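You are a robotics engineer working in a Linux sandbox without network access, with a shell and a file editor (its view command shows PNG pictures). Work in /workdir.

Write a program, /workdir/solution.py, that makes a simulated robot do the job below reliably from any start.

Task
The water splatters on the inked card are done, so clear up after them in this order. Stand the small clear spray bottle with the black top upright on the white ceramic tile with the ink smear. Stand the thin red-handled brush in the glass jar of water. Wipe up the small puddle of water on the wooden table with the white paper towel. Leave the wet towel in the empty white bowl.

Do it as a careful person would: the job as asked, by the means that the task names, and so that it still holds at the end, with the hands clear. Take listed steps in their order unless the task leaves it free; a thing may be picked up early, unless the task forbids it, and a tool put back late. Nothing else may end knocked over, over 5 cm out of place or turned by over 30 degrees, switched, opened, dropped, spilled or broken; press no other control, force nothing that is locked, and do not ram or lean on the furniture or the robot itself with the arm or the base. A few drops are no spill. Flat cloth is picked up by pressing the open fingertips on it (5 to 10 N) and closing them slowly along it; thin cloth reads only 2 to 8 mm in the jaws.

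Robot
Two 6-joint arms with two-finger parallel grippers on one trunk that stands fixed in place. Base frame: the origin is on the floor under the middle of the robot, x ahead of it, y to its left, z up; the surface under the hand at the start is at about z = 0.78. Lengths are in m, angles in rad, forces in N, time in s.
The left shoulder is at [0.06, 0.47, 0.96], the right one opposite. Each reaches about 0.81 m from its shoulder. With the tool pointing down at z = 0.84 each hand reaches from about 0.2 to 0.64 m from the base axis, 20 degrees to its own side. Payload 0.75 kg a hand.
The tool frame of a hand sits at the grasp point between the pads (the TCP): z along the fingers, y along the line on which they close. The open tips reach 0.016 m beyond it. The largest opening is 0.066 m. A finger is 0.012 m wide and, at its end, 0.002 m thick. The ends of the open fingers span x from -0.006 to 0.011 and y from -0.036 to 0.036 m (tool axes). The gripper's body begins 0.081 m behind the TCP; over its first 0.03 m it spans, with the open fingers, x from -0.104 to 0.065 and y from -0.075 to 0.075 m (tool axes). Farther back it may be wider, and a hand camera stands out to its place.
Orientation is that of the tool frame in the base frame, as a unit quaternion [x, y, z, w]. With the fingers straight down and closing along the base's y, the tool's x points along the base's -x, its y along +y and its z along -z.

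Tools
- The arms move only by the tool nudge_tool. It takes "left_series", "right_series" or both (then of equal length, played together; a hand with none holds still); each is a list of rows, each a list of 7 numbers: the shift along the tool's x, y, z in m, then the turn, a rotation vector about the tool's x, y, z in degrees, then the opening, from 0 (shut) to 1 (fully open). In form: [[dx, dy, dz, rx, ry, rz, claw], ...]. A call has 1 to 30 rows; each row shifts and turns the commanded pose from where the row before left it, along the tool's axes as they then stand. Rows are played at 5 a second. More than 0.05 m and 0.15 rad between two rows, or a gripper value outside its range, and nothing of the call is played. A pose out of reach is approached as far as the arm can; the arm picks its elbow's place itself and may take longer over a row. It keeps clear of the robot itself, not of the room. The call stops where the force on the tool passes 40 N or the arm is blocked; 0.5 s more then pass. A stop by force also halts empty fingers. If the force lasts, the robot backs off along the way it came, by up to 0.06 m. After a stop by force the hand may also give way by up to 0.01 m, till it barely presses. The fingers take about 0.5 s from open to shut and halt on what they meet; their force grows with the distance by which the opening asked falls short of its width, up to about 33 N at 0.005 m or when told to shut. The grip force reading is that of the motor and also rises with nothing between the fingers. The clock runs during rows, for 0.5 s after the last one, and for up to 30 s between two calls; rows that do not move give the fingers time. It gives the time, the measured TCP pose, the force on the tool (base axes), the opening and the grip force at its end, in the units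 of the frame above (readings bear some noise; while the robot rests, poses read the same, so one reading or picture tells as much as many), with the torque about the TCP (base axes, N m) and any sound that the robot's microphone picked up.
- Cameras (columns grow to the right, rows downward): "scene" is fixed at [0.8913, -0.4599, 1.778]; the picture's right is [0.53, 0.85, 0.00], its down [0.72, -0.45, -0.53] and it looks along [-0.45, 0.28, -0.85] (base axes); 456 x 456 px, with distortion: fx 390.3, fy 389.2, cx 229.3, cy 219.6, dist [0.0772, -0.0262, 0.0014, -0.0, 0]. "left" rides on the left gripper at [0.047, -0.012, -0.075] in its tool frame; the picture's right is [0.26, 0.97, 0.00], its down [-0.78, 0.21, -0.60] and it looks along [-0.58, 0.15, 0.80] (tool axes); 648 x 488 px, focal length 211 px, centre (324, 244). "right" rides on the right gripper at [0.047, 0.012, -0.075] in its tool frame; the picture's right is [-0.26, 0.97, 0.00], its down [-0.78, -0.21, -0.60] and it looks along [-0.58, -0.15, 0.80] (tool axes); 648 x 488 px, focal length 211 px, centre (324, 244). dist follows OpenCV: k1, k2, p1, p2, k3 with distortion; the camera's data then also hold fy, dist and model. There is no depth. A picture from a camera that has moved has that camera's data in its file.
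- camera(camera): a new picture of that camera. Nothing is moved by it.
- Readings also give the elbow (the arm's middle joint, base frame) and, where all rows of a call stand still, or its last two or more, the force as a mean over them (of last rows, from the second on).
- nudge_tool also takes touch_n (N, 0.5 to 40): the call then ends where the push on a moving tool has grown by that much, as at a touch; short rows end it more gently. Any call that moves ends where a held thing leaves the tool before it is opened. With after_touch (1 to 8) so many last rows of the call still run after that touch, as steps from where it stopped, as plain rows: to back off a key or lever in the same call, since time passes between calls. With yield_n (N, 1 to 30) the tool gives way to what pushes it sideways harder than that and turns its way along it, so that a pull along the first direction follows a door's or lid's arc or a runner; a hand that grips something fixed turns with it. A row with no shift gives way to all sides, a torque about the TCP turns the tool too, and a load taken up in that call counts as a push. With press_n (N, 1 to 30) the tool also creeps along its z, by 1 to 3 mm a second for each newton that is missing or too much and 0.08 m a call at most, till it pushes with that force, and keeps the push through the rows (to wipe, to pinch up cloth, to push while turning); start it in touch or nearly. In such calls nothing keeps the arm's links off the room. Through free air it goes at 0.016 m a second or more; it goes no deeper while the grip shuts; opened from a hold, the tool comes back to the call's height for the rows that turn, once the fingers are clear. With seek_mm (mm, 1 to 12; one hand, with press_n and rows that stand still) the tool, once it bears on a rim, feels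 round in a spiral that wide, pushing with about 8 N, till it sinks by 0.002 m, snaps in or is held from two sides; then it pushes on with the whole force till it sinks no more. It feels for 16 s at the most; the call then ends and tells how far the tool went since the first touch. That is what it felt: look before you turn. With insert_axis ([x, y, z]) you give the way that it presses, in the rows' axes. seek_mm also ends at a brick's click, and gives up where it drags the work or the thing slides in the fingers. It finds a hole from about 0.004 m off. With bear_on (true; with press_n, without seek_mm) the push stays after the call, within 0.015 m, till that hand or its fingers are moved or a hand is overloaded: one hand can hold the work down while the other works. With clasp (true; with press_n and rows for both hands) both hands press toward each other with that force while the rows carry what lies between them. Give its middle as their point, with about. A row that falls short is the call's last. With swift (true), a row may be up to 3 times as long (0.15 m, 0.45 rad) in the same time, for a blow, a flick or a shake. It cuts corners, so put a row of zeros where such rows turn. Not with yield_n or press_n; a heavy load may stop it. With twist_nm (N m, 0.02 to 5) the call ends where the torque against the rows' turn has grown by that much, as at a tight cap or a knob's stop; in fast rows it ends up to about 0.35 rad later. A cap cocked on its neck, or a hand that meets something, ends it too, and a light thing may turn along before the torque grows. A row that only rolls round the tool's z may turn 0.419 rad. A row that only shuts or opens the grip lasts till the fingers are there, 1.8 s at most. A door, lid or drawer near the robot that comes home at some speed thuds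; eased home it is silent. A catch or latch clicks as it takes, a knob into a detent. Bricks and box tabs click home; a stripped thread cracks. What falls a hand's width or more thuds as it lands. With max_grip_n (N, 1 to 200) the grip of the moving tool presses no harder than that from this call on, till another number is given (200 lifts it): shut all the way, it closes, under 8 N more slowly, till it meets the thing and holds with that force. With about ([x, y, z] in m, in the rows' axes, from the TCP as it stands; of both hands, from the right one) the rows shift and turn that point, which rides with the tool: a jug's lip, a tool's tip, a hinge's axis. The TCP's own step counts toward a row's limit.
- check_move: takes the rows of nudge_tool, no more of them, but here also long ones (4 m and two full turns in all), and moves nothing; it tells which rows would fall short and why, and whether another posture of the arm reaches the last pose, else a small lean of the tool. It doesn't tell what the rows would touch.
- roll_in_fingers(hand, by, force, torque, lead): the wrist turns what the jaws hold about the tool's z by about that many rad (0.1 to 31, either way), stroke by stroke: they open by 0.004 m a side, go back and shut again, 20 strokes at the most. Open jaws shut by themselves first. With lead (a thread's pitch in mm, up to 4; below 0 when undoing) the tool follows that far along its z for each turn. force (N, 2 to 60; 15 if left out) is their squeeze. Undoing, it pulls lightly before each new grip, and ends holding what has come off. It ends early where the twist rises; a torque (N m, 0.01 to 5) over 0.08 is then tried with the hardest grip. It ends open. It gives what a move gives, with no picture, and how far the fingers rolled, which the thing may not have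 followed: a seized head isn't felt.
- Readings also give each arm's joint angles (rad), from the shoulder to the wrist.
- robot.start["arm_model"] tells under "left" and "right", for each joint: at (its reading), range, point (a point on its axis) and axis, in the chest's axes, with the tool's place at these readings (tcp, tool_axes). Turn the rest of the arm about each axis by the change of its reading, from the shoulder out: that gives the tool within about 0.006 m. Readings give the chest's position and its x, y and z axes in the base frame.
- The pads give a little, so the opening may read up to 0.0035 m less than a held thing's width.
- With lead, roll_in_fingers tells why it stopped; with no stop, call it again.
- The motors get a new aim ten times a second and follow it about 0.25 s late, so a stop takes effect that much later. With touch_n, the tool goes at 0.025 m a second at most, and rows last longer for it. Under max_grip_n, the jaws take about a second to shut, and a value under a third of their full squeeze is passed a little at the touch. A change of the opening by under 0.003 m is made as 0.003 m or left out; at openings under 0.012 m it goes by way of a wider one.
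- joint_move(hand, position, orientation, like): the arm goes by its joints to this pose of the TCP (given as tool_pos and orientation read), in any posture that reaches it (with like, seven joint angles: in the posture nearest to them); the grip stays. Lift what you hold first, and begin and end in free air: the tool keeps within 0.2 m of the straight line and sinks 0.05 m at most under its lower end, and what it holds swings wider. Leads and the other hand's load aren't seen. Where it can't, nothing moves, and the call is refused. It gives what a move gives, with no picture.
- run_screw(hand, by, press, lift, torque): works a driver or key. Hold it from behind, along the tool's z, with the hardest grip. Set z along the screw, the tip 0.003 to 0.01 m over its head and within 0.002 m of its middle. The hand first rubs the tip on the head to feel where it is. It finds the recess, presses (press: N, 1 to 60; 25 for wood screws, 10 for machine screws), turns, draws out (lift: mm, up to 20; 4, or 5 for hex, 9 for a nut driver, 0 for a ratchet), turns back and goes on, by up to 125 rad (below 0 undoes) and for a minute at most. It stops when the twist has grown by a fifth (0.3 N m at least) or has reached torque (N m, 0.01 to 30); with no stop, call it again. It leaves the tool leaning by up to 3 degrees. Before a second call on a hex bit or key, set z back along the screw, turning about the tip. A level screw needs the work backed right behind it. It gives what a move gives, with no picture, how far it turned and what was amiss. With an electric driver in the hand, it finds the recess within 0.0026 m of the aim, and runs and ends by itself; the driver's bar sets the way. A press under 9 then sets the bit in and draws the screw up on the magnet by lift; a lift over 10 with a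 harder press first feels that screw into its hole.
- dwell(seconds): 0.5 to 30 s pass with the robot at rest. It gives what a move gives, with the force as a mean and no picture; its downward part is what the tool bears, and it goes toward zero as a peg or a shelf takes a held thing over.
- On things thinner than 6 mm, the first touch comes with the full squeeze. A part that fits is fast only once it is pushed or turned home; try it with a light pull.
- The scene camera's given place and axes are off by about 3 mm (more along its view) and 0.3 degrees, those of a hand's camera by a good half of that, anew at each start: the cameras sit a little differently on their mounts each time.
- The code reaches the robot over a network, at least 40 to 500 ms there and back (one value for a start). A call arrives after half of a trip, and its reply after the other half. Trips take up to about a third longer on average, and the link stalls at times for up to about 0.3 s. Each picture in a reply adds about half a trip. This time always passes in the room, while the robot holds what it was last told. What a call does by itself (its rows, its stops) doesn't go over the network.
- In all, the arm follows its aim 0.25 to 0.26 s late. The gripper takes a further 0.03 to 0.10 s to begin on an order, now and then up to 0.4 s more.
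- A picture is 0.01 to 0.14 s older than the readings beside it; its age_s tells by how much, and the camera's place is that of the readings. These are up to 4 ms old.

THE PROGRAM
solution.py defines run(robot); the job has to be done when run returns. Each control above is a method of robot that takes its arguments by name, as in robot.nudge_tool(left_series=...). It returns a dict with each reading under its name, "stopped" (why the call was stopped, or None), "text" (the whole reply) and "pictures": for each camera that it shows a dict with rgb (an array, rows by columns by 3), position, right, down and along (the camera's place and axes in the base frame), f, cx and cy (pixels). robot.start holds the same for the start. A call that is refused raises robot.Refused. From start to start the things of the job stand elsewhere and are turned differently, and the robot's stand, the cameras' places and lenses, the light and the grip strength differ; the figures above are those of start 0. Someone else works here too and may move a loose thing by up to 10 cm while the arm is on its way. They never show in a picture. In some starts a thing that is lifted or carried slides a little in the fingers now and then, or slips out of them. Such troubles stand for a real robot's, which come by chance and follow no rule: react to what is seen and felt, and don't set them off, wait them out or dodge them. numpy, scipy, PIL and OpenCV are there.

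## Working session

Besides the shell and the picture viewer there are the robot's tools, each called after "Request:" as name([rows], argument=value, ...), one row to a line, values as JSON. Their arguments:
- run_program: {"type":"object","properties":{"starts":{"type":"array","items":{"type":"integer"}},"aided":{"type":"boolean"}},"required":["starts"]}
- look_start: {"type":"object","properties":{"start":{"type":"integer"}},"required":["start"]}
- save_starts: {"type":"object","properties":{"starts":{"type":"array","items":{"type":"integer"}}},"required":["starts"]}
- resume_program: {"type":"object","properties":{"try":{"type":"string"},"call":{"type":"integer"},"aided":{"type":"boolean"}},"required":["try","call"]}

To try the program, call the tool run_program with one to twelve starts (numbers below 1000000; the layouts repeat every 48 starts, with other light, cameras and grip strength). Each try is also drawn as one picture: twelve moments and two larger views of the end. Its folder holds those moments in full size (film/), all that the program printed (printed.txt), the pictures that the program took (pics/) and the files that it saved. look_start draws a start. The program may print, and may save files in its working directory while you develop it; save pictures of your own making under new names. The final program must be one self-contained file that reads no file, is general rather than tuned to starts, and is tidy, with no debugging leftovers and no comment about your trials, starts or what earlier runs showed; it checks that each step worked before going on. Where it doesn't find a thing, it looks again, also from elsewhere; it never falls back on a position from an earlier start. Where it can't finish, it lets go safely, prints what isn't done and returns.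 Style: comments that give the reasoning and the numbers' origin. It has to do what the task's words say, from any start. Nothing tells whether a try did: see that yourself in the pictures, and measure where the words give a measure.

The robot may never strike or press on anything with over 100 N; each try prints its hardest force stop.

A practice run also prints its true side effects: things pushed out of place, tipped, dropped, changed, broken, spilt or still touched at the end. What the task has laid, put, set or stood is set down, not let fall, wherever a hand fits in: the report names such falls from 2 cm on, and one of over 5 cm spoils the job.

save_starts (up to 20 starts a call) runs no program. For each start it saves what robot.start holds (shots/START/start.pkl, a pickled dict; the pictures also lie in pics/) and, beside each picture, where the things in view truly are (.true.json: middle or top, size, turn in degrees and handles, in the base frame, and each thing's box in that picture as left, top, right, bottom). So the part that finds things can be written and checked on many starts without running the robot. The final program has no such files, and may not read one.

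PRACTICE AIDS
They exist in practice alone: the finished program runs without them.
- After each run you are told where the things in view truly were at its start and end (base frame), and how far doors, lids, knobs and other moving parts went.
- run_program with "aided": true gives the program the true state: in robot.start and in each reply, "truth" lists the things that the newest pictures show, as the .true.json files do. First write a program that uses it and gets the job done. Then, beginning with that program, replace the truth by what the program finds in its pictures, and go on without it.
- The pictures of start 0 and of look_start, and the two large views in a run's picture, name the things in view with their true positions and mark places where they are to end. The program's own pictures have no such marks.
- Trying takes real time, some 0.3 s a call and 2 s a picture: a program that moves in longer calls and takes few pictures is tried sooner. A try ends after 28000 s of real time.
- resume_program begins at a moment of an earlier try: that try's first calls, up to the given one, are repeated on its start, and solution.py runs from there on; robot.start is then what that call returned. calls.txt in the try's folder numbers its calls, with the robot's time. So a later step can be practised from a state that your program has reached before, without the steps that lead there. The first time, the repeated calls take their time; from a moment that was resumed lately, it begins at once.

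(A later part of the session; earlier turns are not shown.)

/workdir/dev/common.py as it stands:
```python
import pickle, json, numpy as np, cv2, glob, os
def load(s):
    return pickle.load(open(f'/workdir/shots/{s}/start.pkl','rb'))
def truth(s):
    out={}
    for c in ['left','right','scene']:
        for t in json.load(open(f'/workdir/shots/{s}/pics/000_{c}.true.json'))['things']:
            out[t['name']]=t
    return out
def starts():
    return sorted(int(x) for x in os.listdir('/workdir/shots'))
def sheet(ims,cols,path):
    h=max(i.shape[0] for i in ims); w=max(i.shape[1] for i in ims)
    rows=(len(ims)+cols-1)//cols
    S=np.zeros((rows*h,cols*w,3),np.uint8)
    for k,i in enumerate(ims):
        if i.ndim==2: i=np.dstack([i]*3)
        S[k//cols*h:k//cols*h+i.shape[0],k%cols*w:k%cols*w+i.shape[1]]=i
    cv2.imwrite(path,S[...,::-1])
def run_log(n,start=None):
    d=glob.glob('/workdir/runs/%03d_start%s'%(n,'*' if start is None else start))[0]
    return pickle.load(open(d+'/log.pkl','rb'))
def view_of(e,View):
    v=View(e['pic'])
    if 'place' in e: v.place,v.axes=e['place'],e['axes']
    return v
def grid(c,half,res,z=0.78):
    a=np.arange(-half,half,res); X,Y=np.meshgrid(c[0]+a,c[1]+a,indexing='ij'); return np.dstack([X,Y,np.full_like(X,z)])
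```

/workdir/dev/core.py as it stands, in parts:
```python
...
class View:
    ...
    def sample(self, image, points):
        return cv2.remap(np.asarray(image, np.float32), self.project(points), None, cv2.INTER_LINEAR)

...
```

View /workdir/dev/a.png

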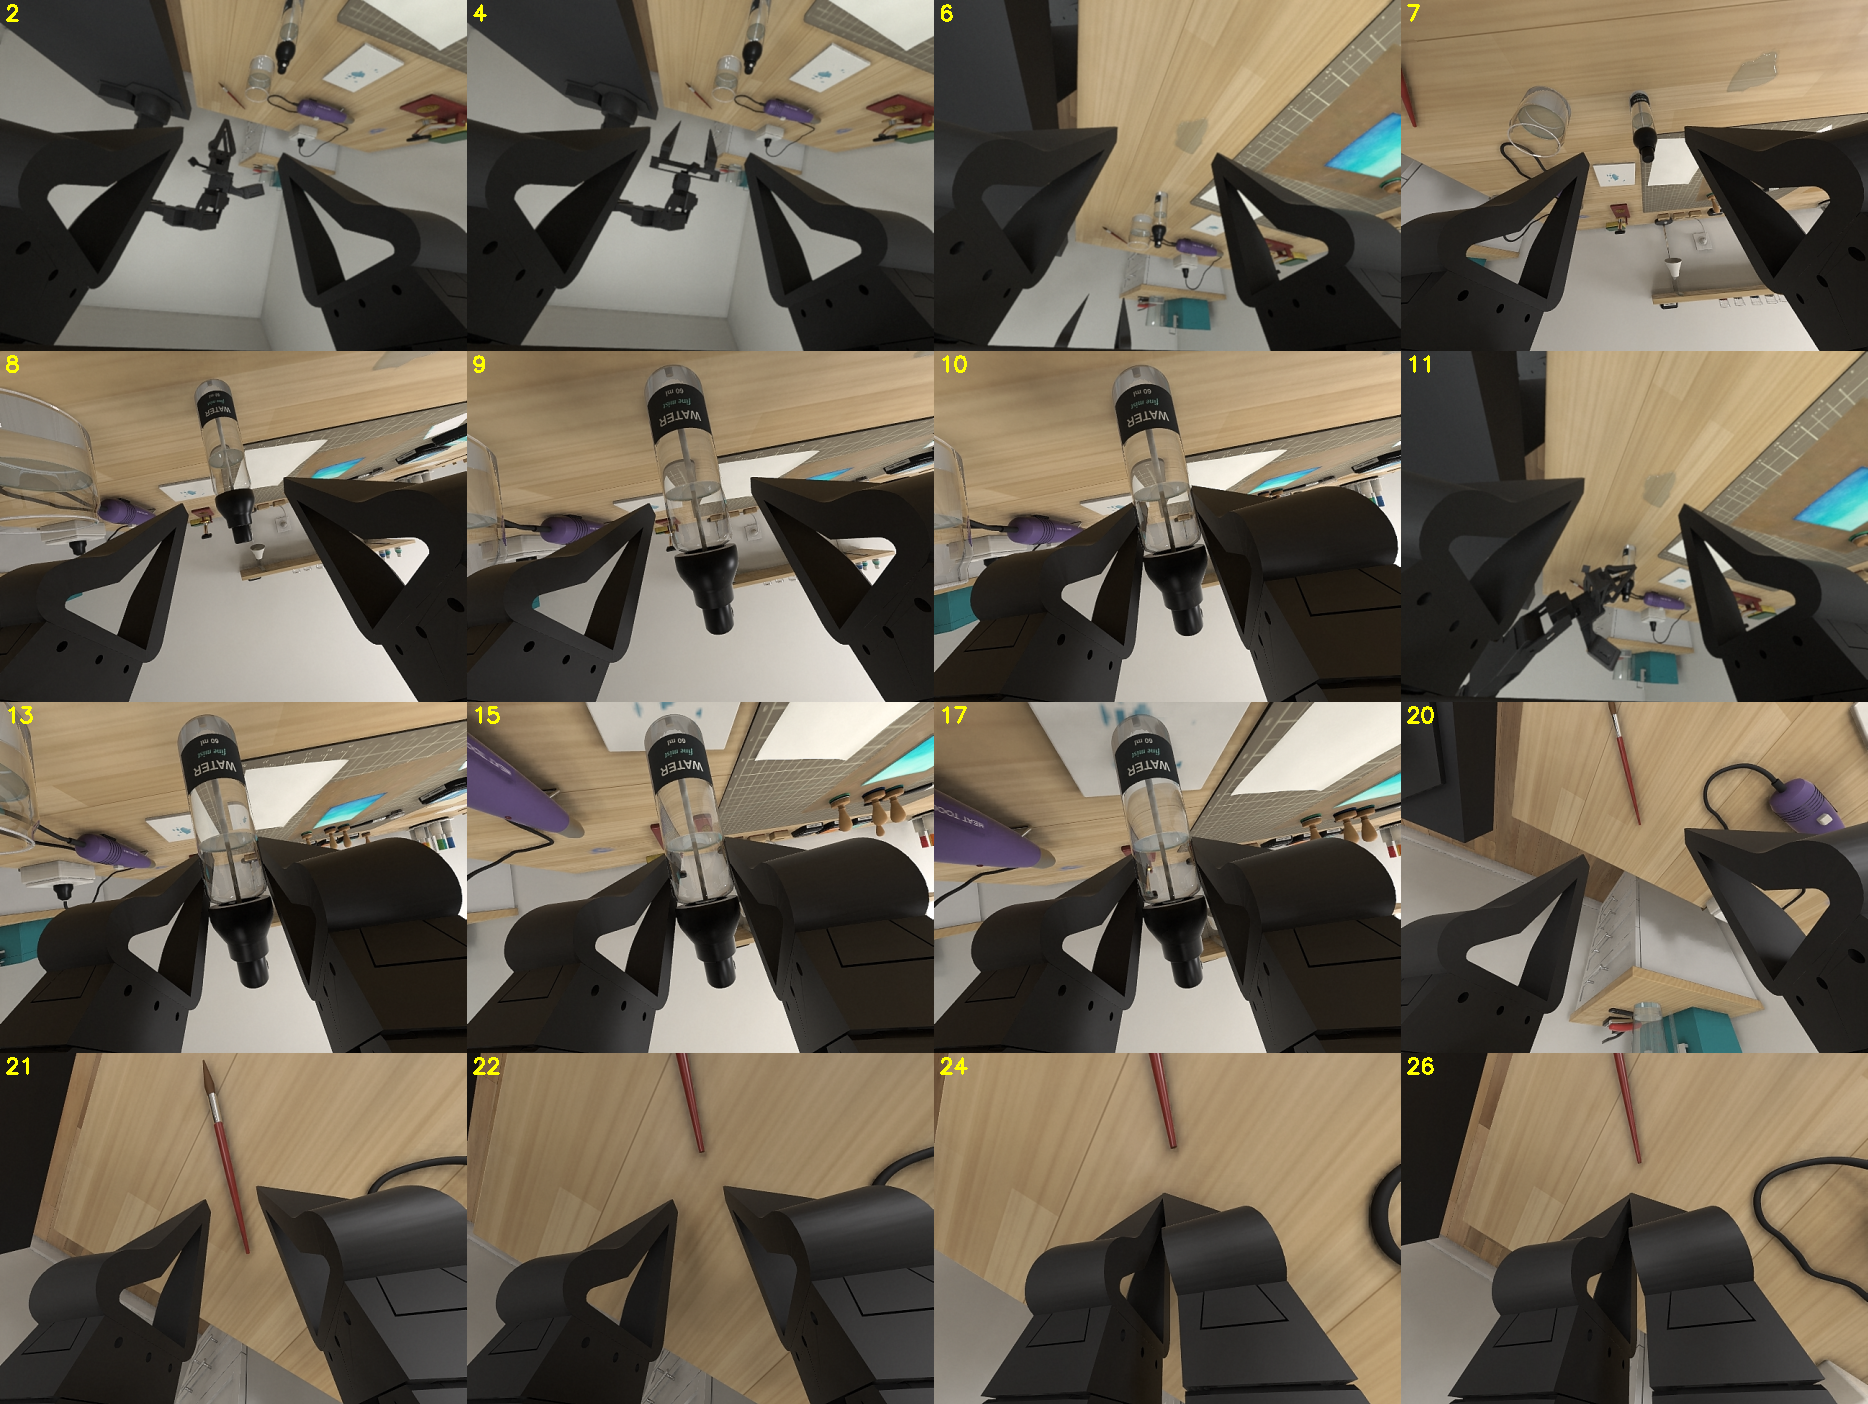

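```bash
cd /workdir/dev; python3 -c "
from common import *; from core import *
L=run_log(10)
def plane(v,o,ex,ey,rx,ry,res,g=1):
    a,b=np.meshgrid(np.arange(*rx,res),np.arange(ry[1],ry[0],-res)); T=(255*(v.sample(v.rgb,o+a[...,None]*ex+b[...,None]*ey)/255)**g).astype(np.uint8)
    for x in np.arange(np.ceil(rx[0]*50)/50,rx[1],0.02):
        u=int((x-rx[0])/res); T[::4,u]=(0,255,0); cv2.putText(T,'%d'%round(x*100),(u,12),0,.35,(255,0,0))
    for y in np.arange(np.ceil(ry[0]*50)/50,ry[1],0.02):
        u=min(int((ry[1]-y)/res),len(T)-1); T[u,::4]=(0,255,0); cv2.putText(T,'%d'%round(y*100),(0,u),0,.35,(255,0,0))
    return T
X,Y,Z=np.eye(3); ims=[]
for i in (2,4): ims.append(plane(view_of(L[i],View),np.array([.35,-.15,1.0]),X,Z,(-.13,.13),(-.03,.25),0.0005,0.5))
v=view_of(L[8],View); o=np.array([.42,-.05,.78]); d=o-v.place; e=np.cross(d,Z); e/=np.linalg.norm(e); print(v.place)
ims.append(plane(v,o,e,Z,(-.06,.07),(-.01,.13),0.00025))
o=np.array([.415,-.2,.78]); d=o-v.place; e=np.cross(d,Z); e/=np.linalg.norm(e)
ims.append(plane(v,o,e,Z,(-.06,.07),(-.02,.12),0.00025))
v=view_of(L[21],View); d=np.array([-1,1,0])/2**.5
ims.append(plane(v,np.array([.363,-.38,.784]),d,np.cross(Z,d),(-.1,.1),(-.04,.04),0.0004))
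v=view_of(L[2],View)
ims.append(plane(v,np.array([0,0,.833]),X,Y,(-.1,.4),(-.7,-.1),0.0011,0.5))
sheet(ims,3,'a.png')
"
```

```text
[ 0.2881 -0.0566  0.9062]
```

View /workdir/dev/a.png

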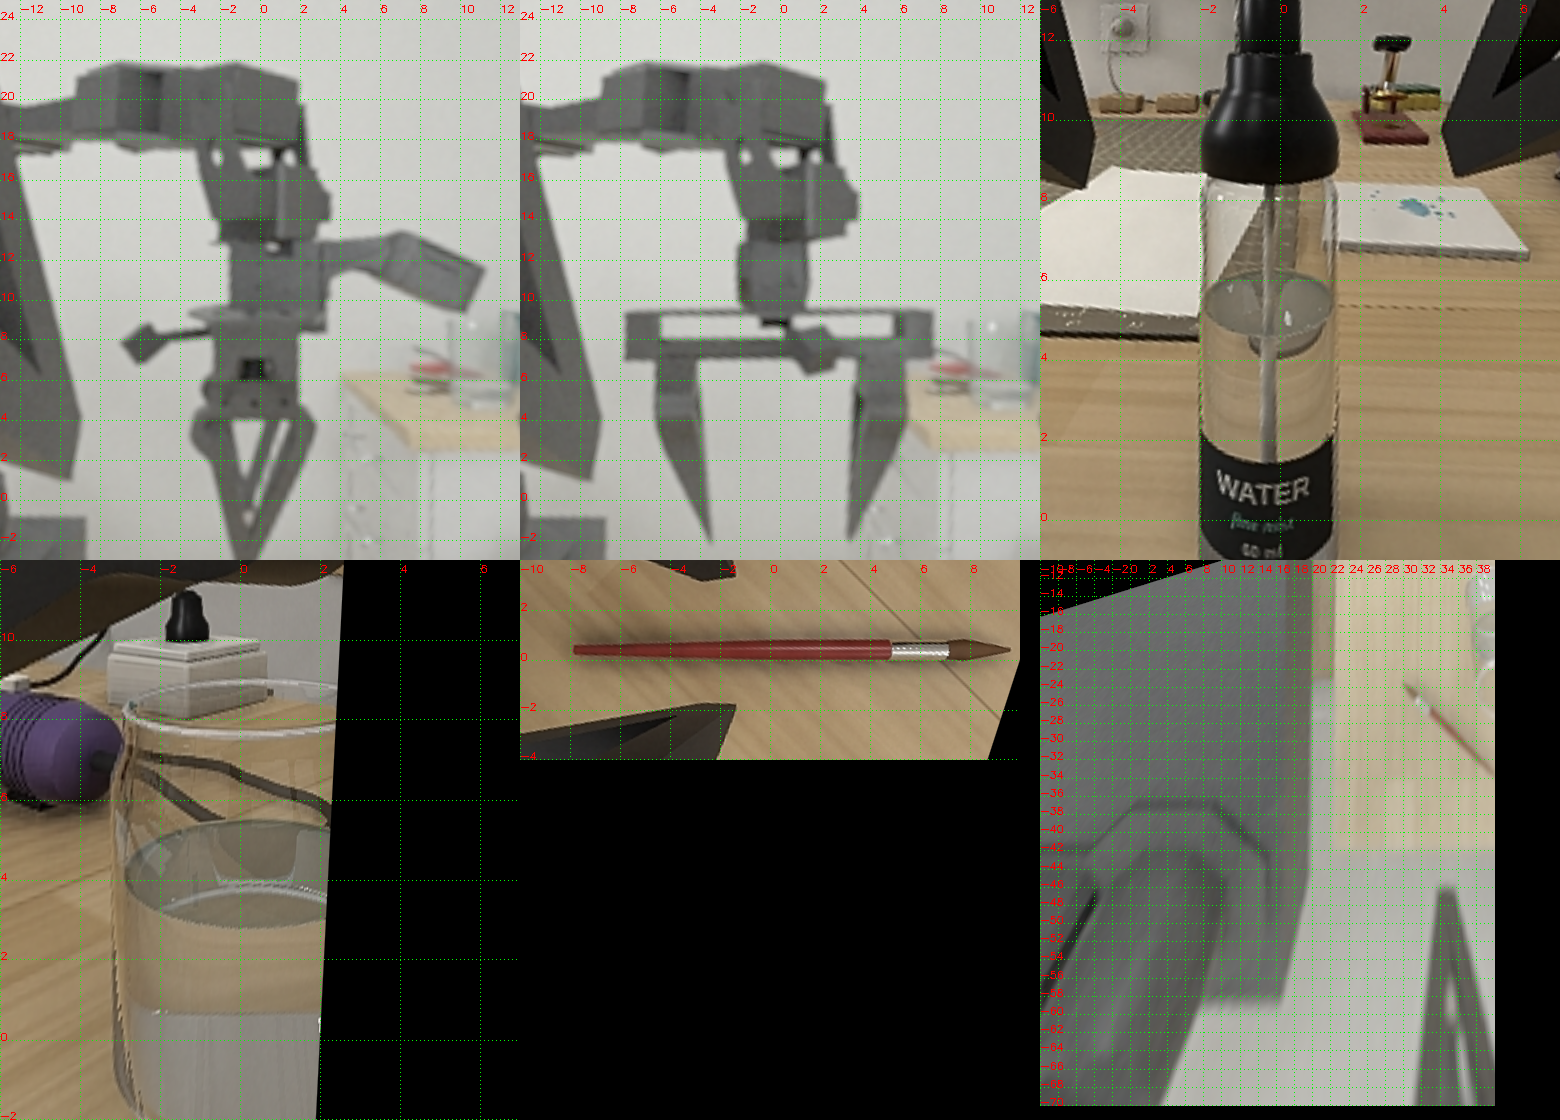

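```bash
cd /workdir; ls; ls dev runs; cat dev/core.py
```

```text
dev
pics
runs
shots
solution.py
start0
dev:
a.png
common.py
core.py
e1.py
e2.py
e3.py
e4.py
geo.py
lib0.py
map.png
reg.py
show.py
t1.py
t2.py
t3.py

runs:
004_start0
005_start0
006_start1
007_start1
007_start2
008_start0
009_start0
010_start5
import copy

import cv2
import numpy as np
from scipy import ndimage
from scipy.spatial.transform import Rotation

TABLE = 0.78
UP = np.array([0.0, 0.0, 1.0])
DEG = np.pi / 180
FULL_OPENING = 0.066


class Trouble(Exception):
    """A step did not go as planned."""


def turn(vector):
    return Rotation.from_rotvec(vector).as_matrix()


def turn_of(matrix):
    return Rotation.from_matrix(matrix).as_rotvec()


def attitude(heading, lean, roll=0.0):
    """Tool axes with the fingers leaning from straight down toward heading; jaws level."""
    return turn(UP * heading) @ turn([0, -lean, 0]) @ np.diag([-1.0, 1, -1]) @ turn(UP * roll)


def at(xy, z):
    return np.array([xy[0], xy[1], z])


def blur(image, sigma):
    return cv2.GaussianBlur(np.asarray(image, np.float32), (0, 0), sigma)


def disc(size):
    return cv2.getStructuringElement(cv2.MORPH_ELLIPSE, (size, size))


def grow(mask, size):
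    return cv2.dilate(mask.astype(np.uint8), disc(size)) > 0


def shrink(mask, size):
    return cv2.erode(mask.astype(np.uint8), disc(size)) > 0


class View:
    """A picture with the place and the lens of its camera."""

    def __init__(self, picture):
        self.rgb = picture["rgb"]
        self.place = np.array(picture["position"], float)
        self.axes = Rotation.from_matrix(np.transpose([picture[k] for k in ("right", "down", "along")])).as_matrix()
        self.focal = np.array([picture["f"], picture.get("fy", picture["f"])])
        self.centre = np.array([picture["cx"], picture["cy"]], float)
        self.dist = np.array(picture.get("dist", np.zeros(5)), float)

    def project(self, points):
        local = (points - self.place) @ self.axes
        depth = np.maximum(local[..., 2], 1e-3)
        x, y = local[..., 0] / depth, local[..., 1] / depth
        k1, k2, p1, p2, k3 = self.dist
        r2 = np.minimum(x * x + y * y, 1.2)
        gain = 1 + r2 * (k1 + r2 * (k2 + r2 * k3))
        pixels = np.stack([x * gain + 2 * p1 * x * y + p2 * (r2 + 2 * x * x),
                           y * gain + p1 * (r2 + 2 * y * y) + 2 * p2 * x * y], -1) * self.focal + self.centre
        return np.where(local[..., 2:] > 1e-3, pixels, -1e4).astype(np.float32)

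    def rays(self, pixels):
        flat = (pixels - self.centre) / self.focal
        return np.concatenate([flat, np.ones_like(flat[..., :1])], -1) @ self.axes.T

    def sample(self, image, points):
        return cv2.remap(np.asarray(image, np.float32), self.project(points), None, cv2.INTER_LINEAR)

    def dark(self):
        value = blur(self.rgb.max(2), 1)
        return value < 0.4 * np.percentile(value, 85)

    def moved(self, change, pivot):
        view = copy.copy(self)
        rotation = turn(change[3:])
        view.place, view.axes = pivot + change[:3] + rotation @ (self.place - pivot), rotation @ self.axes
        return view


def log_colour(rgb):
    r, g, b = np.moveaxis(np.log(rgb.astype(np.float32) + 12), -1, 0)
    return np.dstack([(r + g + b) / 3, 1.5 * (r - b), 2 * (r - g)])


def align(view, scene, pivot, doubt):
    scale = 3
    height, width = np.array(view.rgb.shape[:2]) // scale
    def reduced(image):
        return cv2.resize(np.asarray(image, np.float32)[:height * scale, :width * scale], (width, height), interpolation=cv2.INTER_AREA)
    def detail(image, mask, sigma):
        fine, coarse = (blur(image * mask[..., None], s) / (blur(mask, s)[..., None] + 1e-4) for s in (sigma, 4 * sigma))
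        return fine - coarse
    seen, known = log_colour(reduced(view.rgb)), log_colour(scene.rgb)
    free = reduced(grow(shrink(view.dark(), 7), 15)) < 0.01
    scene_free = ~grow(shrink(scene.dark(), 3), 7)
    pixels = np.dstack(np.meshgrid(np.arange(width), np.arange(height))) * scale + (scale - 1) / 2
    change, prior = np.zeros(6), np.linalg.inv(doubt)
    levels = [5] * 6 + [3] * 6 if np.trace(doubt[3:, 3:]) > (2 * DEG) ** 2 else [2.5] * 3
    for sigma in levels + [1.5] * 5 + [1] * 7:
        trial = view.moved(change, pivot)
        rays = trial.rays(pixels)
        points = trial.place + rays * ((TABLE - trial.place[2]) / np.minimum(rays[..., 2:], -1e-3))
        mask = (free & (rays[..., 2] < -0.15 * np.linalg.norm(rays, axis=2)) & (points[..., 0] > 0.2) & (points[..., 0] < 0.98)
                & (scene.sample(scene_free, points) > 0.99))
        inner = shrink(mask, 3)
        if inner.sum() < 1500:
            return change, None, 0.0
        a, b = detail(seen, mask, sigma), detail(scene.sample(known, points), mask, sigma)
        down, right = (g[inner][..., None] for g in np.gradient((a + b) / 2, axis=(0, 1)))
        local = (points[inner] - trial.place) @ trial.axes
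        du, dv = (view.focal[i] / scale * (trial.axes[:, i] - trial.axes[:, 2] * local[:, [i]] / local[:, 2:]) / local[:, 2:] for i in (0, 1))
        slope = right * du[:, None] + down * dv[:, None]
        jacobian = np.concatenate([slope, np.cross((points[inner] - pivot - change[:3])[:, None], slope)], 2)
        misfit = blur(((a - b) ** 2).sum(2) * mask, 2 * sigma)[inner] / blur(mask, 2 * sigma)[inner]
        weighted = (jacobian / ((misfit + 0.02 ** 2) * 12 * sigma ** 2)[:, None, None]).reshape(-1, 6)
        information = weighted.T @ jacobian.reshape(-1, 6)
        change = change + 1.3 * np.linalg.solve(information + prior, weighted.T @ (a - b)[inner].ravel() - prior @ change)
    a, b = np.tanh(a[inner] / 0.15).ravel(), np.tanh(b[inner] / 0.15).ravel()
    return change, np.linalg.inv(information + prior), a @ b / np.sqrt((a @ a) * (b @ b))


class Arm:
    JOINTS = [0, 1, 3, 4, 5, 6]

    def __init__(self, robot, side):
        self.robot, self.side = robot, side
        start = robot.start
        model = start["arm_model"][side]
        chest = np.array(start["chest position"])
        self.zero, self.limits, self.hinges, self.pins = (np.array(model[k])[self.JOINTS] for k in ("at", "range", "axis", "point"))
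        self.hinges /= np.linalg.norm(self.hinges, axis=1, keepdims=True)
        self.pins += chest
        self.shoulder = self.pins[1]
        self.zero_pose = np.array(model["tcp"]) + chest, Rotation.from_matrix(np.transpose(model["tool_axes"])).as_matrix()
        self.faults = np.zeros(15)
        self.doubt = np.diag(np.r_[np.array([1.5, 1.5, 1.5, 4, 3, 3]) * DEG, [1.5 * DEG] * 3, [0.012] * 3, [0.002] * 3] ** 2)
        self.claw = 1.0
        self.read(start)
        self.drag = np.array([0, 0.3, 0, 0, 0, 0])

    def read(self, reply):
        self.joints = np.array(reply[self.side + "_joint angles"])[self.JOINTS]
        self.opening = reply[self.side + "_opening"]
        self.read_pose = np.array(reply[self.side + "_tool_pos"]), Rotation.from_quat(reply[self.side + "_orientation"]).as_matrix()

    def nominal(self, joints):
        axes, shift, hinges, pins = np.eye(3), np.zeros(3), [], []
        for hinge, pin, rotation in zip(self.hinges, self.pins, turn(self.hinges * (joints - self.zero)[:, None])):
            hinges.append(axes @ hinge)
            pins.append(axes @ pin + shift)
            axes, shift = axes @ rotation, shift + axes @ (pin - rotation @ pin)
        tcp = axes @ self.zero_pose[0] + shift
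        return tcp, axes @ self.zero_pose[1], np.hstack([np.cross(hinges, tcp - np.array(pins)), hinges]).T

    def actual(self, joints, faults=None):
        faults = self.faults if faults is None else faults
        lever = self.nominal(joints)[2][2]
        give = np.array([0, faults[6], faults[7], faults[8], faults[8], 0])
        tcp, axes, jacobian = self.nominal(joints + faults[:6] - give * lever)
        return tcp + faults[9:12], axes, jacobian

    def pose(self):
        return self.actual(self.joints)[:2]

    def solve(self, tcp, axes, joints):
        for _ in range(40):
            now, now_axes, jacobian = self.actual(joints)
            miss = np.r_[tcp - now, turn_of(axes @ now_axes.T)]
            if np.abs(miss).max() < 3e-4:
                return joints
            step = jacobian.T @ np.linalg.solve(jacobian @ jacobian.T + 1e-4 * np.eye(6), miss)
            joints = np.clip(joints + step * min(1, 0.5 / np.abs(step).max()), *self.limits.T)
        return None

    def bearing(self, point):
        return np.arctan2(point[1] - self.shoulder[1], point[0] - self.shoulder[0])

    def posture(self, tcp, axes):
        joints = np.array([(self.bearing(tcp - 0.2 * axes[:, 2])) * self.hinges[0, 2], 0.3, 1.5, 0, 1.0, 0])
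        now_axes = self.actual(joints)[1]
        across = now_axes.T @ axes
        joints[5] = np.arctan2(across[1, 0] - across[0, 1], across[0, 0] + across[1, 1]) * np.sign(self.hinges[5] @ self.zero_pose[1][:, 2])
        return self.solve(tcp, axes, np.clip(joints, *self.limits.T))

    def command(self, joints):
        lever = abs(self.nominal(joints)[2][2, 1])
        friction = np.array([0.25, 0.5 + 1.3 * lever, 0.5, 0.3, 0.35, 0.2])
        sag = np.array([0, 2.4 * lever - 0.5, 0, 0, 0, 0])
        return self.nominal(joints + (self.drag * friction - sag) * DEG)[:2]

    def play(self, rows, tag='', want=None, **options):
        reply = self.robot.nudge_tool(**{self.side + "_series": np.array(rows).tolist()}, **options)
        self.read(reply)
        r=reply; n=self.side; tcp,axes=want or self.pose()
        print('%5.1f'%r['clock'],n[0],tag,len(rows),{k:v for k,v in options.items() if k!='insert_axis'} or '','p',self.pose()[0].round(4),'err',np.round((self.pose()[0]-tcp)*1e3,1),np.round(turn_of(axes.T@self.pose()[1])/DEG,1),'q',np.round(self.joints,2),'F',np.round(r.get(n+'_mean force',r[n+'_force']),0),'o',self.opening,r[n+'_gripper_force'],r['stopped'] or '', [l for l in r['text'].split('\n') if not l.startswith(('left','right','chest','clock','stopped'))] or '')
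        return reply

    def move(self, tcp, axes=None, step=0.025, claw=None, tag='', **options):
        here, here_axes = self.pose()
        axes = here_axes if axes is None else axes
        begin, end = self.joints, self.posture(tcp, axes)
        if end is None:
            raise Trouble("out of reach")
        self.claw = self.claw if claw is None else claw
        count = int(max(np.linalg.norm(tcp - here) / step, np.abs(end - begin).max() / 0.1, np.linalg.norm(turn_of(here_axes.T @ axes)) / 0.09)) + 1
        rows, before, (last, last_axes) = [], begin, self.command(begin)
        for part in np.arange(1, count + 1) / count:
            between = begin + part * (end - begin)
            joints = self.solve(here + part * (tcp - here), self.actual(between)[1], between)
            joints = between if joints is None else joints
            self.drag = np.clip(self.drag + (joints - before) / (0.2 * DEG), -1, 1)
            point, point_axes = self.command(joints)
            shift, spin = point - last, turn_of(last_axes.T @ point_axes)
            parts = int(max(np.linalg.norm(shift) / 0.045, np.linalg.norm(spin) / 0.14)) + 1
            rows += [np.r_[(last_axes @ turn(spin * i / parts)).T @ shift / parts, spin / parts / DEG, self.claw] for i in range(parts)]
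            before, last, last_axes = joints, point, point_axes
        for first in range(0, count, 30):
            reply = self.play(rows[first:first + 30], tag, (tcp,axes), **options)
            if reply["stopped"]:
                break
        return reply

    def hold(self, rows=1, claw=None, tag='hold', **options):
        self.claw = self.claw if claw is None else claw
        return self.play([np.r_[np.zeros(6), self.claw]] * rows, tag, **options)

    def settle(self, tcp, axes, within=0.002, tries=3):
        for _ in range(tries):
            if np.linalg.norm(tcp - self.pose()[0]) < within:
                break
            self.move(tcp, axes, tag='settle')

    def look(self, scene):
        reply=self.robot.camera(camera=self.side)
        view = View(reply["pictures"][self.side])
        read_tcp, read_axes = self.read_pose
        mount, mount_axes = read_axes.T @ (view.place - read_tcp), read_axes.T @ view.axes
        tcp, axes = self.pose()
        view.place, view.axes = tcp + axes @ (mount + self.faults[12:]), axes @ mount_axes
        effect = []
        for nudge in np.eye(15) * 1e-4:
            other, other_axes, _ = self.actual(self.joints, self.faults + nudge)
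            effect.append(np.r_[other - tcp + axes @ nudge[12:], turn_of(other_axes @ axes.T)] / 1e-4)
        effect = np.transpose(effect)
        expected = effect @ self.doubt @ effect.T + np.diag([0.0015 ** 2] * 3 + [(0.4 * DEG) ** 2] * 3)
        change, spread, match = align(view, scene, tcp, 4 * expected)
        LOG.append(dict(cam=self.side,pic=reply['pictures'][self.side],view=view.moved(change,tcp),q=self.joints,p=read_tcp,R=read_axes,open=self.opening,truth=reply.get('truth'),match=match))
        print('      look',self.side,'match %.2f'%match,(change[:3]*1e3).round(1),(change[3:]/DEG).round(1),'chi',None if spread is None else round(change@np.linalg.solve(expected+4*spread,change),1))
        if match < 0.5:
            return view
        gain = self.doubt @ effect.T @ np.linalg.inv(expected + 4 * spread)
        self.faults = self.faults + gain @ change
        self.doubt = self.doubt - gain @ effect @ self.doubt
        return view.moved(change, tcp)

import pickle
np.set_printoptions(precision=4,suppress=True,linewidth=250)
LOG=[]
def dump():
    for e in LOG:
        if 'view' in e: v=e.pop('view'); e['place'],e['axes']=v.place,v.axes
    pickle.dump(LOG,open('log.pkl','wb'))
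def scene_pic(robot):
    r=robot.camera(camera='scene'); LOG.append(dict(cam='scene',pic=r['pictures']['scene'],truth=r.get('truth')))
    return View(r['pictures']['scene']),{t['name']:t for t in r.get('truth') or []}
```

```bash
cd /workdir; cat dev/common.py dev/show.py; cat dev/e3.py; cat dev/e4.py
```

```text
import pickle, json, numpy as np, cv2, glob, os
def load(s):
    return pickle.load(open(f'/workdir/shots/{s}/start.pkl','rb'))
def truth(s):
    out={}
    for c in ['left','right','scene']:
        for t in json.load(open(f'/workdir/shots/{s}/pics/000_{c}.true.json'))['things']:
            out[t['name']]=t
    return out
def starts():
    return sorted(int(x) for x in os.listdir('/workdir/shots'))
def sheet(ims,cols,path):
    h=max(i.shape[0] for i in ims); w=max(i.shape[1] for i in ims)
    rows=(len(ims)+cols-1)//cols
    S=np.zeros((rows*h,cols*w,3),np.uint8)
    for k,i in enumerate(ims):
        if i.ndim==2: i=np.dstack([i]*3)
        S[k//cols*h:k//cols*h+i.shape[0],k%cols*w:k%cols*w+i.shape[1]]=i
    cv2.imwrite(path,S[...,::-1])
def run_log(n,start=None):
    d=glob.glob('/workdir/runs/%03d_start%s'%(n,'*' if start is None else start))[0]
    return pickle.load(open(d+'/log.pkl','rb'))
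def view_of(e,View):
    v=View(e['pic'])
    if 'place' in e: v.place,v.axes=e['place'],e['axes']
    return v
def grid(c,half,res,z=0.78):
    a=np.arange(-half,half,res); X,Y=np.meshgrid(c[0]+a,c[1]+a,indexing='ij'); return np.dstack([X,Y,np.full_like(X,z)])
import sys; from common import *
L=pickle.load(open(glob.glob('/workdir/runs/%03d_*'%int(sys.argv[1]))[0]+'/log.pkl','rb'))
print([(i,e['cam'][0]) for i,e in enumerate(L)])
idx=[int(a) for a in sys.argv[2:]] or range(len(L))
sc=1 if len(idx)<=6 else 0.72 if len(idx)<=16 else 0.5
ims=[]
for i in idx:
    im=cv2.resize(L[i]['pic']['rgb'],None,fx=sc,fy=sc,interpolation=cv2.INTER_AREA); cv2.putText(im,str(i),(5,20),0,.7,(255,255,0),2); ims.append(im)
sheet(ims,3 if sc==1 else 4 if sc>.6 else 6,'/workdir/dev/a.png')
def run(robot):
    try: main(robot)
    finally: dump(); print(' '*3000)
def pinch(L,c,A,sc):
    L.move(c+UP*0.16,A,claw=1)
    L.move(c+UP*0.06,A); L.look(sc); L.settle(c+UP*0.06,A)
    L.move(c+UP*0.022,A,step=0.006)
    down=(A.T@-UP).tolist()
    L.hold(8,press_n=6,insert_axis=down)
    L.play([np.r_[np.zeros(6),x] for x in np.linspace(1,0,10)]+[np.zeros(7)],press_n=6,insert_axis=down); L.claw=0
    L.move(c+UP*0.06,A,step=0.01)
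def tw(robot):
    sc,T=scene_pic(robot); t=T.get('paper towel'); print('TOWEL',t and [t[k] for k in ('centre','own_corners','top_z','lies_open')]); return sc,T
def main(robot):
    R=Arm(robot,'right'); L=Arm(robot,'left')
    sc=View(robot.start['pictures']['scene']); L.look(sc); R.look(sc)
    L.move(np.array([0.25,0.6,1.1]),attitude(0.6,0))
    sc,T=scene_pic(robot); b=np.array(T['water dish']['centre'])
    c=np.array(T['paper towel']['centre']); y0=c[1]-0.096; pud=np.array([0.40,y0+0.18,TABLE])
    az=R.bearing(c); r=np.linalg.norm((c-R.shoulder)[:2]); lean=np.arcsin(np.clip((r-0.56)/0.2,0,1)); print('lean',lean/DEG)
    A=attitude(az,lean)
    pinch(R,c,A,sc)
    L.move(pud+np.array([-0.03,0.22,0.2]),attitude(-1.4,0.1)); L.look(sc)
    def wipe(R,L,A):
        s=pud+np.array([-0.03,-0.1,0])
        R.move(s+UP*0.15,A); R.move(s+UP*0.022,A,step=0.012); down=(A.T@-UP).tolist(); R.hold(4,press_n=3,insert_axis=down)
        way=[s-pud]+[np.array([x,y,0]) for x,y in [(-0.025,0.05),(0,0.05),(0,-0.05),(0.025,-0.05),(0.025,0.05),(0,0),(-0.03,-0.1)]]
        rows=[]
        for a,b in zip(way,way[1:]):
            n=int(np.linalg.norm(b-a)/0.024)+1; rows+=[np.r_[A.T@(b-a)/n,0,0,0,0]]*n
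        R.play(rows,press_n=3,insert_axis=down); L.look(sc)
        R.move(s+UP*0.15,A); tw(robot); L.look(sc)
    R.move(c+UP*0.17,A)
    A=attitude(R.bearing(pud),25*DEG)
    for k in range(3): wipe(R,L,A)
    R.move(pud+UP*0.12,A); R.move(pud+UP*0.025,A,step=0.01); R.hold(3,claw=0.5); R.move(pud+UP*0.2,A)
    spy=pud+np.array([-0.03,-0.25,0.2]); R.move(spy,attitude(1.4,0.1),claw=1); R.look(sc)
    sc,T=tw(robot)
    c=at(T['paper towel']['centre'],TABLE); B=attitude(-70*DEG,20*DEG)
    pinch(L,c,B,sc); L.move(c+UP*0.16,B); tw(robot); R.look(sc); L.look(sc)
    B=attitude(L.bearing(b),0)
    L.move(at(b,0.96),B); tw(robot); L.look(sc)
    L.move(at(b,0.815),B,step=0.012)
    L.hold(3,claw=0.4)
    L.move(at(b,0.96),B); tw(robot); L.look(sc)
    L.move(pud+UP*0.15+[-0.05,0.07,0],attitude(L.bearing(pud),0.3),claw=1); L.look(sc)
def run(robot):
    try: main(robot)
    finally: dump(); print(' '*3000)
def tw(robot,*n):
    sc,T=scene_pic(robot)
    for k in n: print('TRUE',T.get(k))
    return sc,T
def main(robot):
    R=Arm(robot,'right'); L=Arm(robot,'left')
    sc=View(robot.start['pictures']['scene']); L.look(sc); R.look(sc)
    T={t['name']:t for t in robot.start['truth']}
    L.move(np.array([0.35,0.1,1.1]),attitude(-90*DEG,50*DEG))
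    R.move(np.array([0.35,-0.15,1.0]),attitude(0,0)); L.look(sc); R.look(sc)
    R.move(np.array([0.35,-0.15,1.0]),attitude(-90*DEG,0)); L.look(sc); R.look(sc)
    L.move(np.array([0.33,0.2,0.95]),attitude(-80*DEG,10*DEG)); L.look(sc)
    b=at(T['mister bottle']['centre'],0.848); t=at(T['palette tile']['centre'],0.855)
    A=attitude(10*DEG,50*DEG)
    R.move(b-0.1*A[:,2]+UP*0.06,attitude(10*DEG,20*DEG)); R.look(sc)
    R.move(b-0.06*A[:,2],A); R.look(sc)
    R.move(b,A,step=0.01); R.settle(b,A); R.look(sc)
    R.hold(3,claw=0,max_grip_n=20); R.look(sc); L.look(sc)
    R.move(b+UP*0.06,A,step=0.01); tw(robot,'mister bottle'); R.look(sc)
    A=attitude(15*DEG,50*DEG)
    R.move(t+UP*0.05,A); tw(robot,'mister bottle'); R.look(sc)
    R.move(t+UP*0.015,A,step=0.006)
    R.move(t-UP*0.015,A,step=0.002,touch_n=4); tw(robot,'mister bottle'); R.look(sc)
    R.play([np.r_[np.zeros(6),x] for x in (0.5,0.6,0.8,1)]); R.claw=1
    R.move(t-0.07*A[:,2],A,step=0.01); tw(robot,'mister bottle'); R.look(sc)
    R.move(t-0.1*A[:,2]+UP*0.1,A)
    br=T['round brush']; yaw=br['yaw']*DEG; d=np.array([np.cos(yaw),np.sin(yaw),0]); g=at(br['centre'],TABLE)-0.028*d
    A=attitude(yaw+np.pi,-25*DEG); g=g-A@[0.0,0,0.013]+UP*0.0055
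    R.move(g+UP*0.2,attitude(yaw+np.pi,0)); R.look(sc)
    R.move(g+UP*0.05,A,claw=0.5); R.look(sc)
    R.move(g+UP*0.015,A,step=0.006); R.look(sc)
    R.move(g-UP*0.015,A,step=0.002,touch_n=3); R.look(sc)
    R.hold(3,claw=0,max_grip_n=200); R.look(sc)
    R.move(g+UP*0.06,A,step=0.01);  tw(robot,'round brush'); R.look(sc)
    R.move(g+UP*0.22,A)
    j=at(T['water jar']['centre'],0.787); tip=A.T@(at(br['centre'],0.784)+0.086*d-g); print(tip)
    B=attitude(R.bearing(j),45*DEG); u=B[:,2]*[1,1,0]; u/=np.linalg.norm(u)
    e=j-0.012*u-B@tip
    R.move(e+UP*0.11-0.09*u,B); R.look(sc); tw(robot,'round brush'); L.look(sc)
    R.move(e+UP*0.10,B); R.look(sc); tw(robot,'round brush'); L.look(sc)
    R.move(e+UP*0.004,B,step=0.008); R.look(sc); tw(robot,'round brush'); L.look(sc)
    R.play([np.r_[np.zeros(6),x] for x in (0.15,0.2,0.3,0.4)]); R.claw=0.4
    R.move(e+UP*0.004-0.08*B[:,2],B,step=0.01); R.look(sc); tw(robot,'round brush'); L.look(sc)
```

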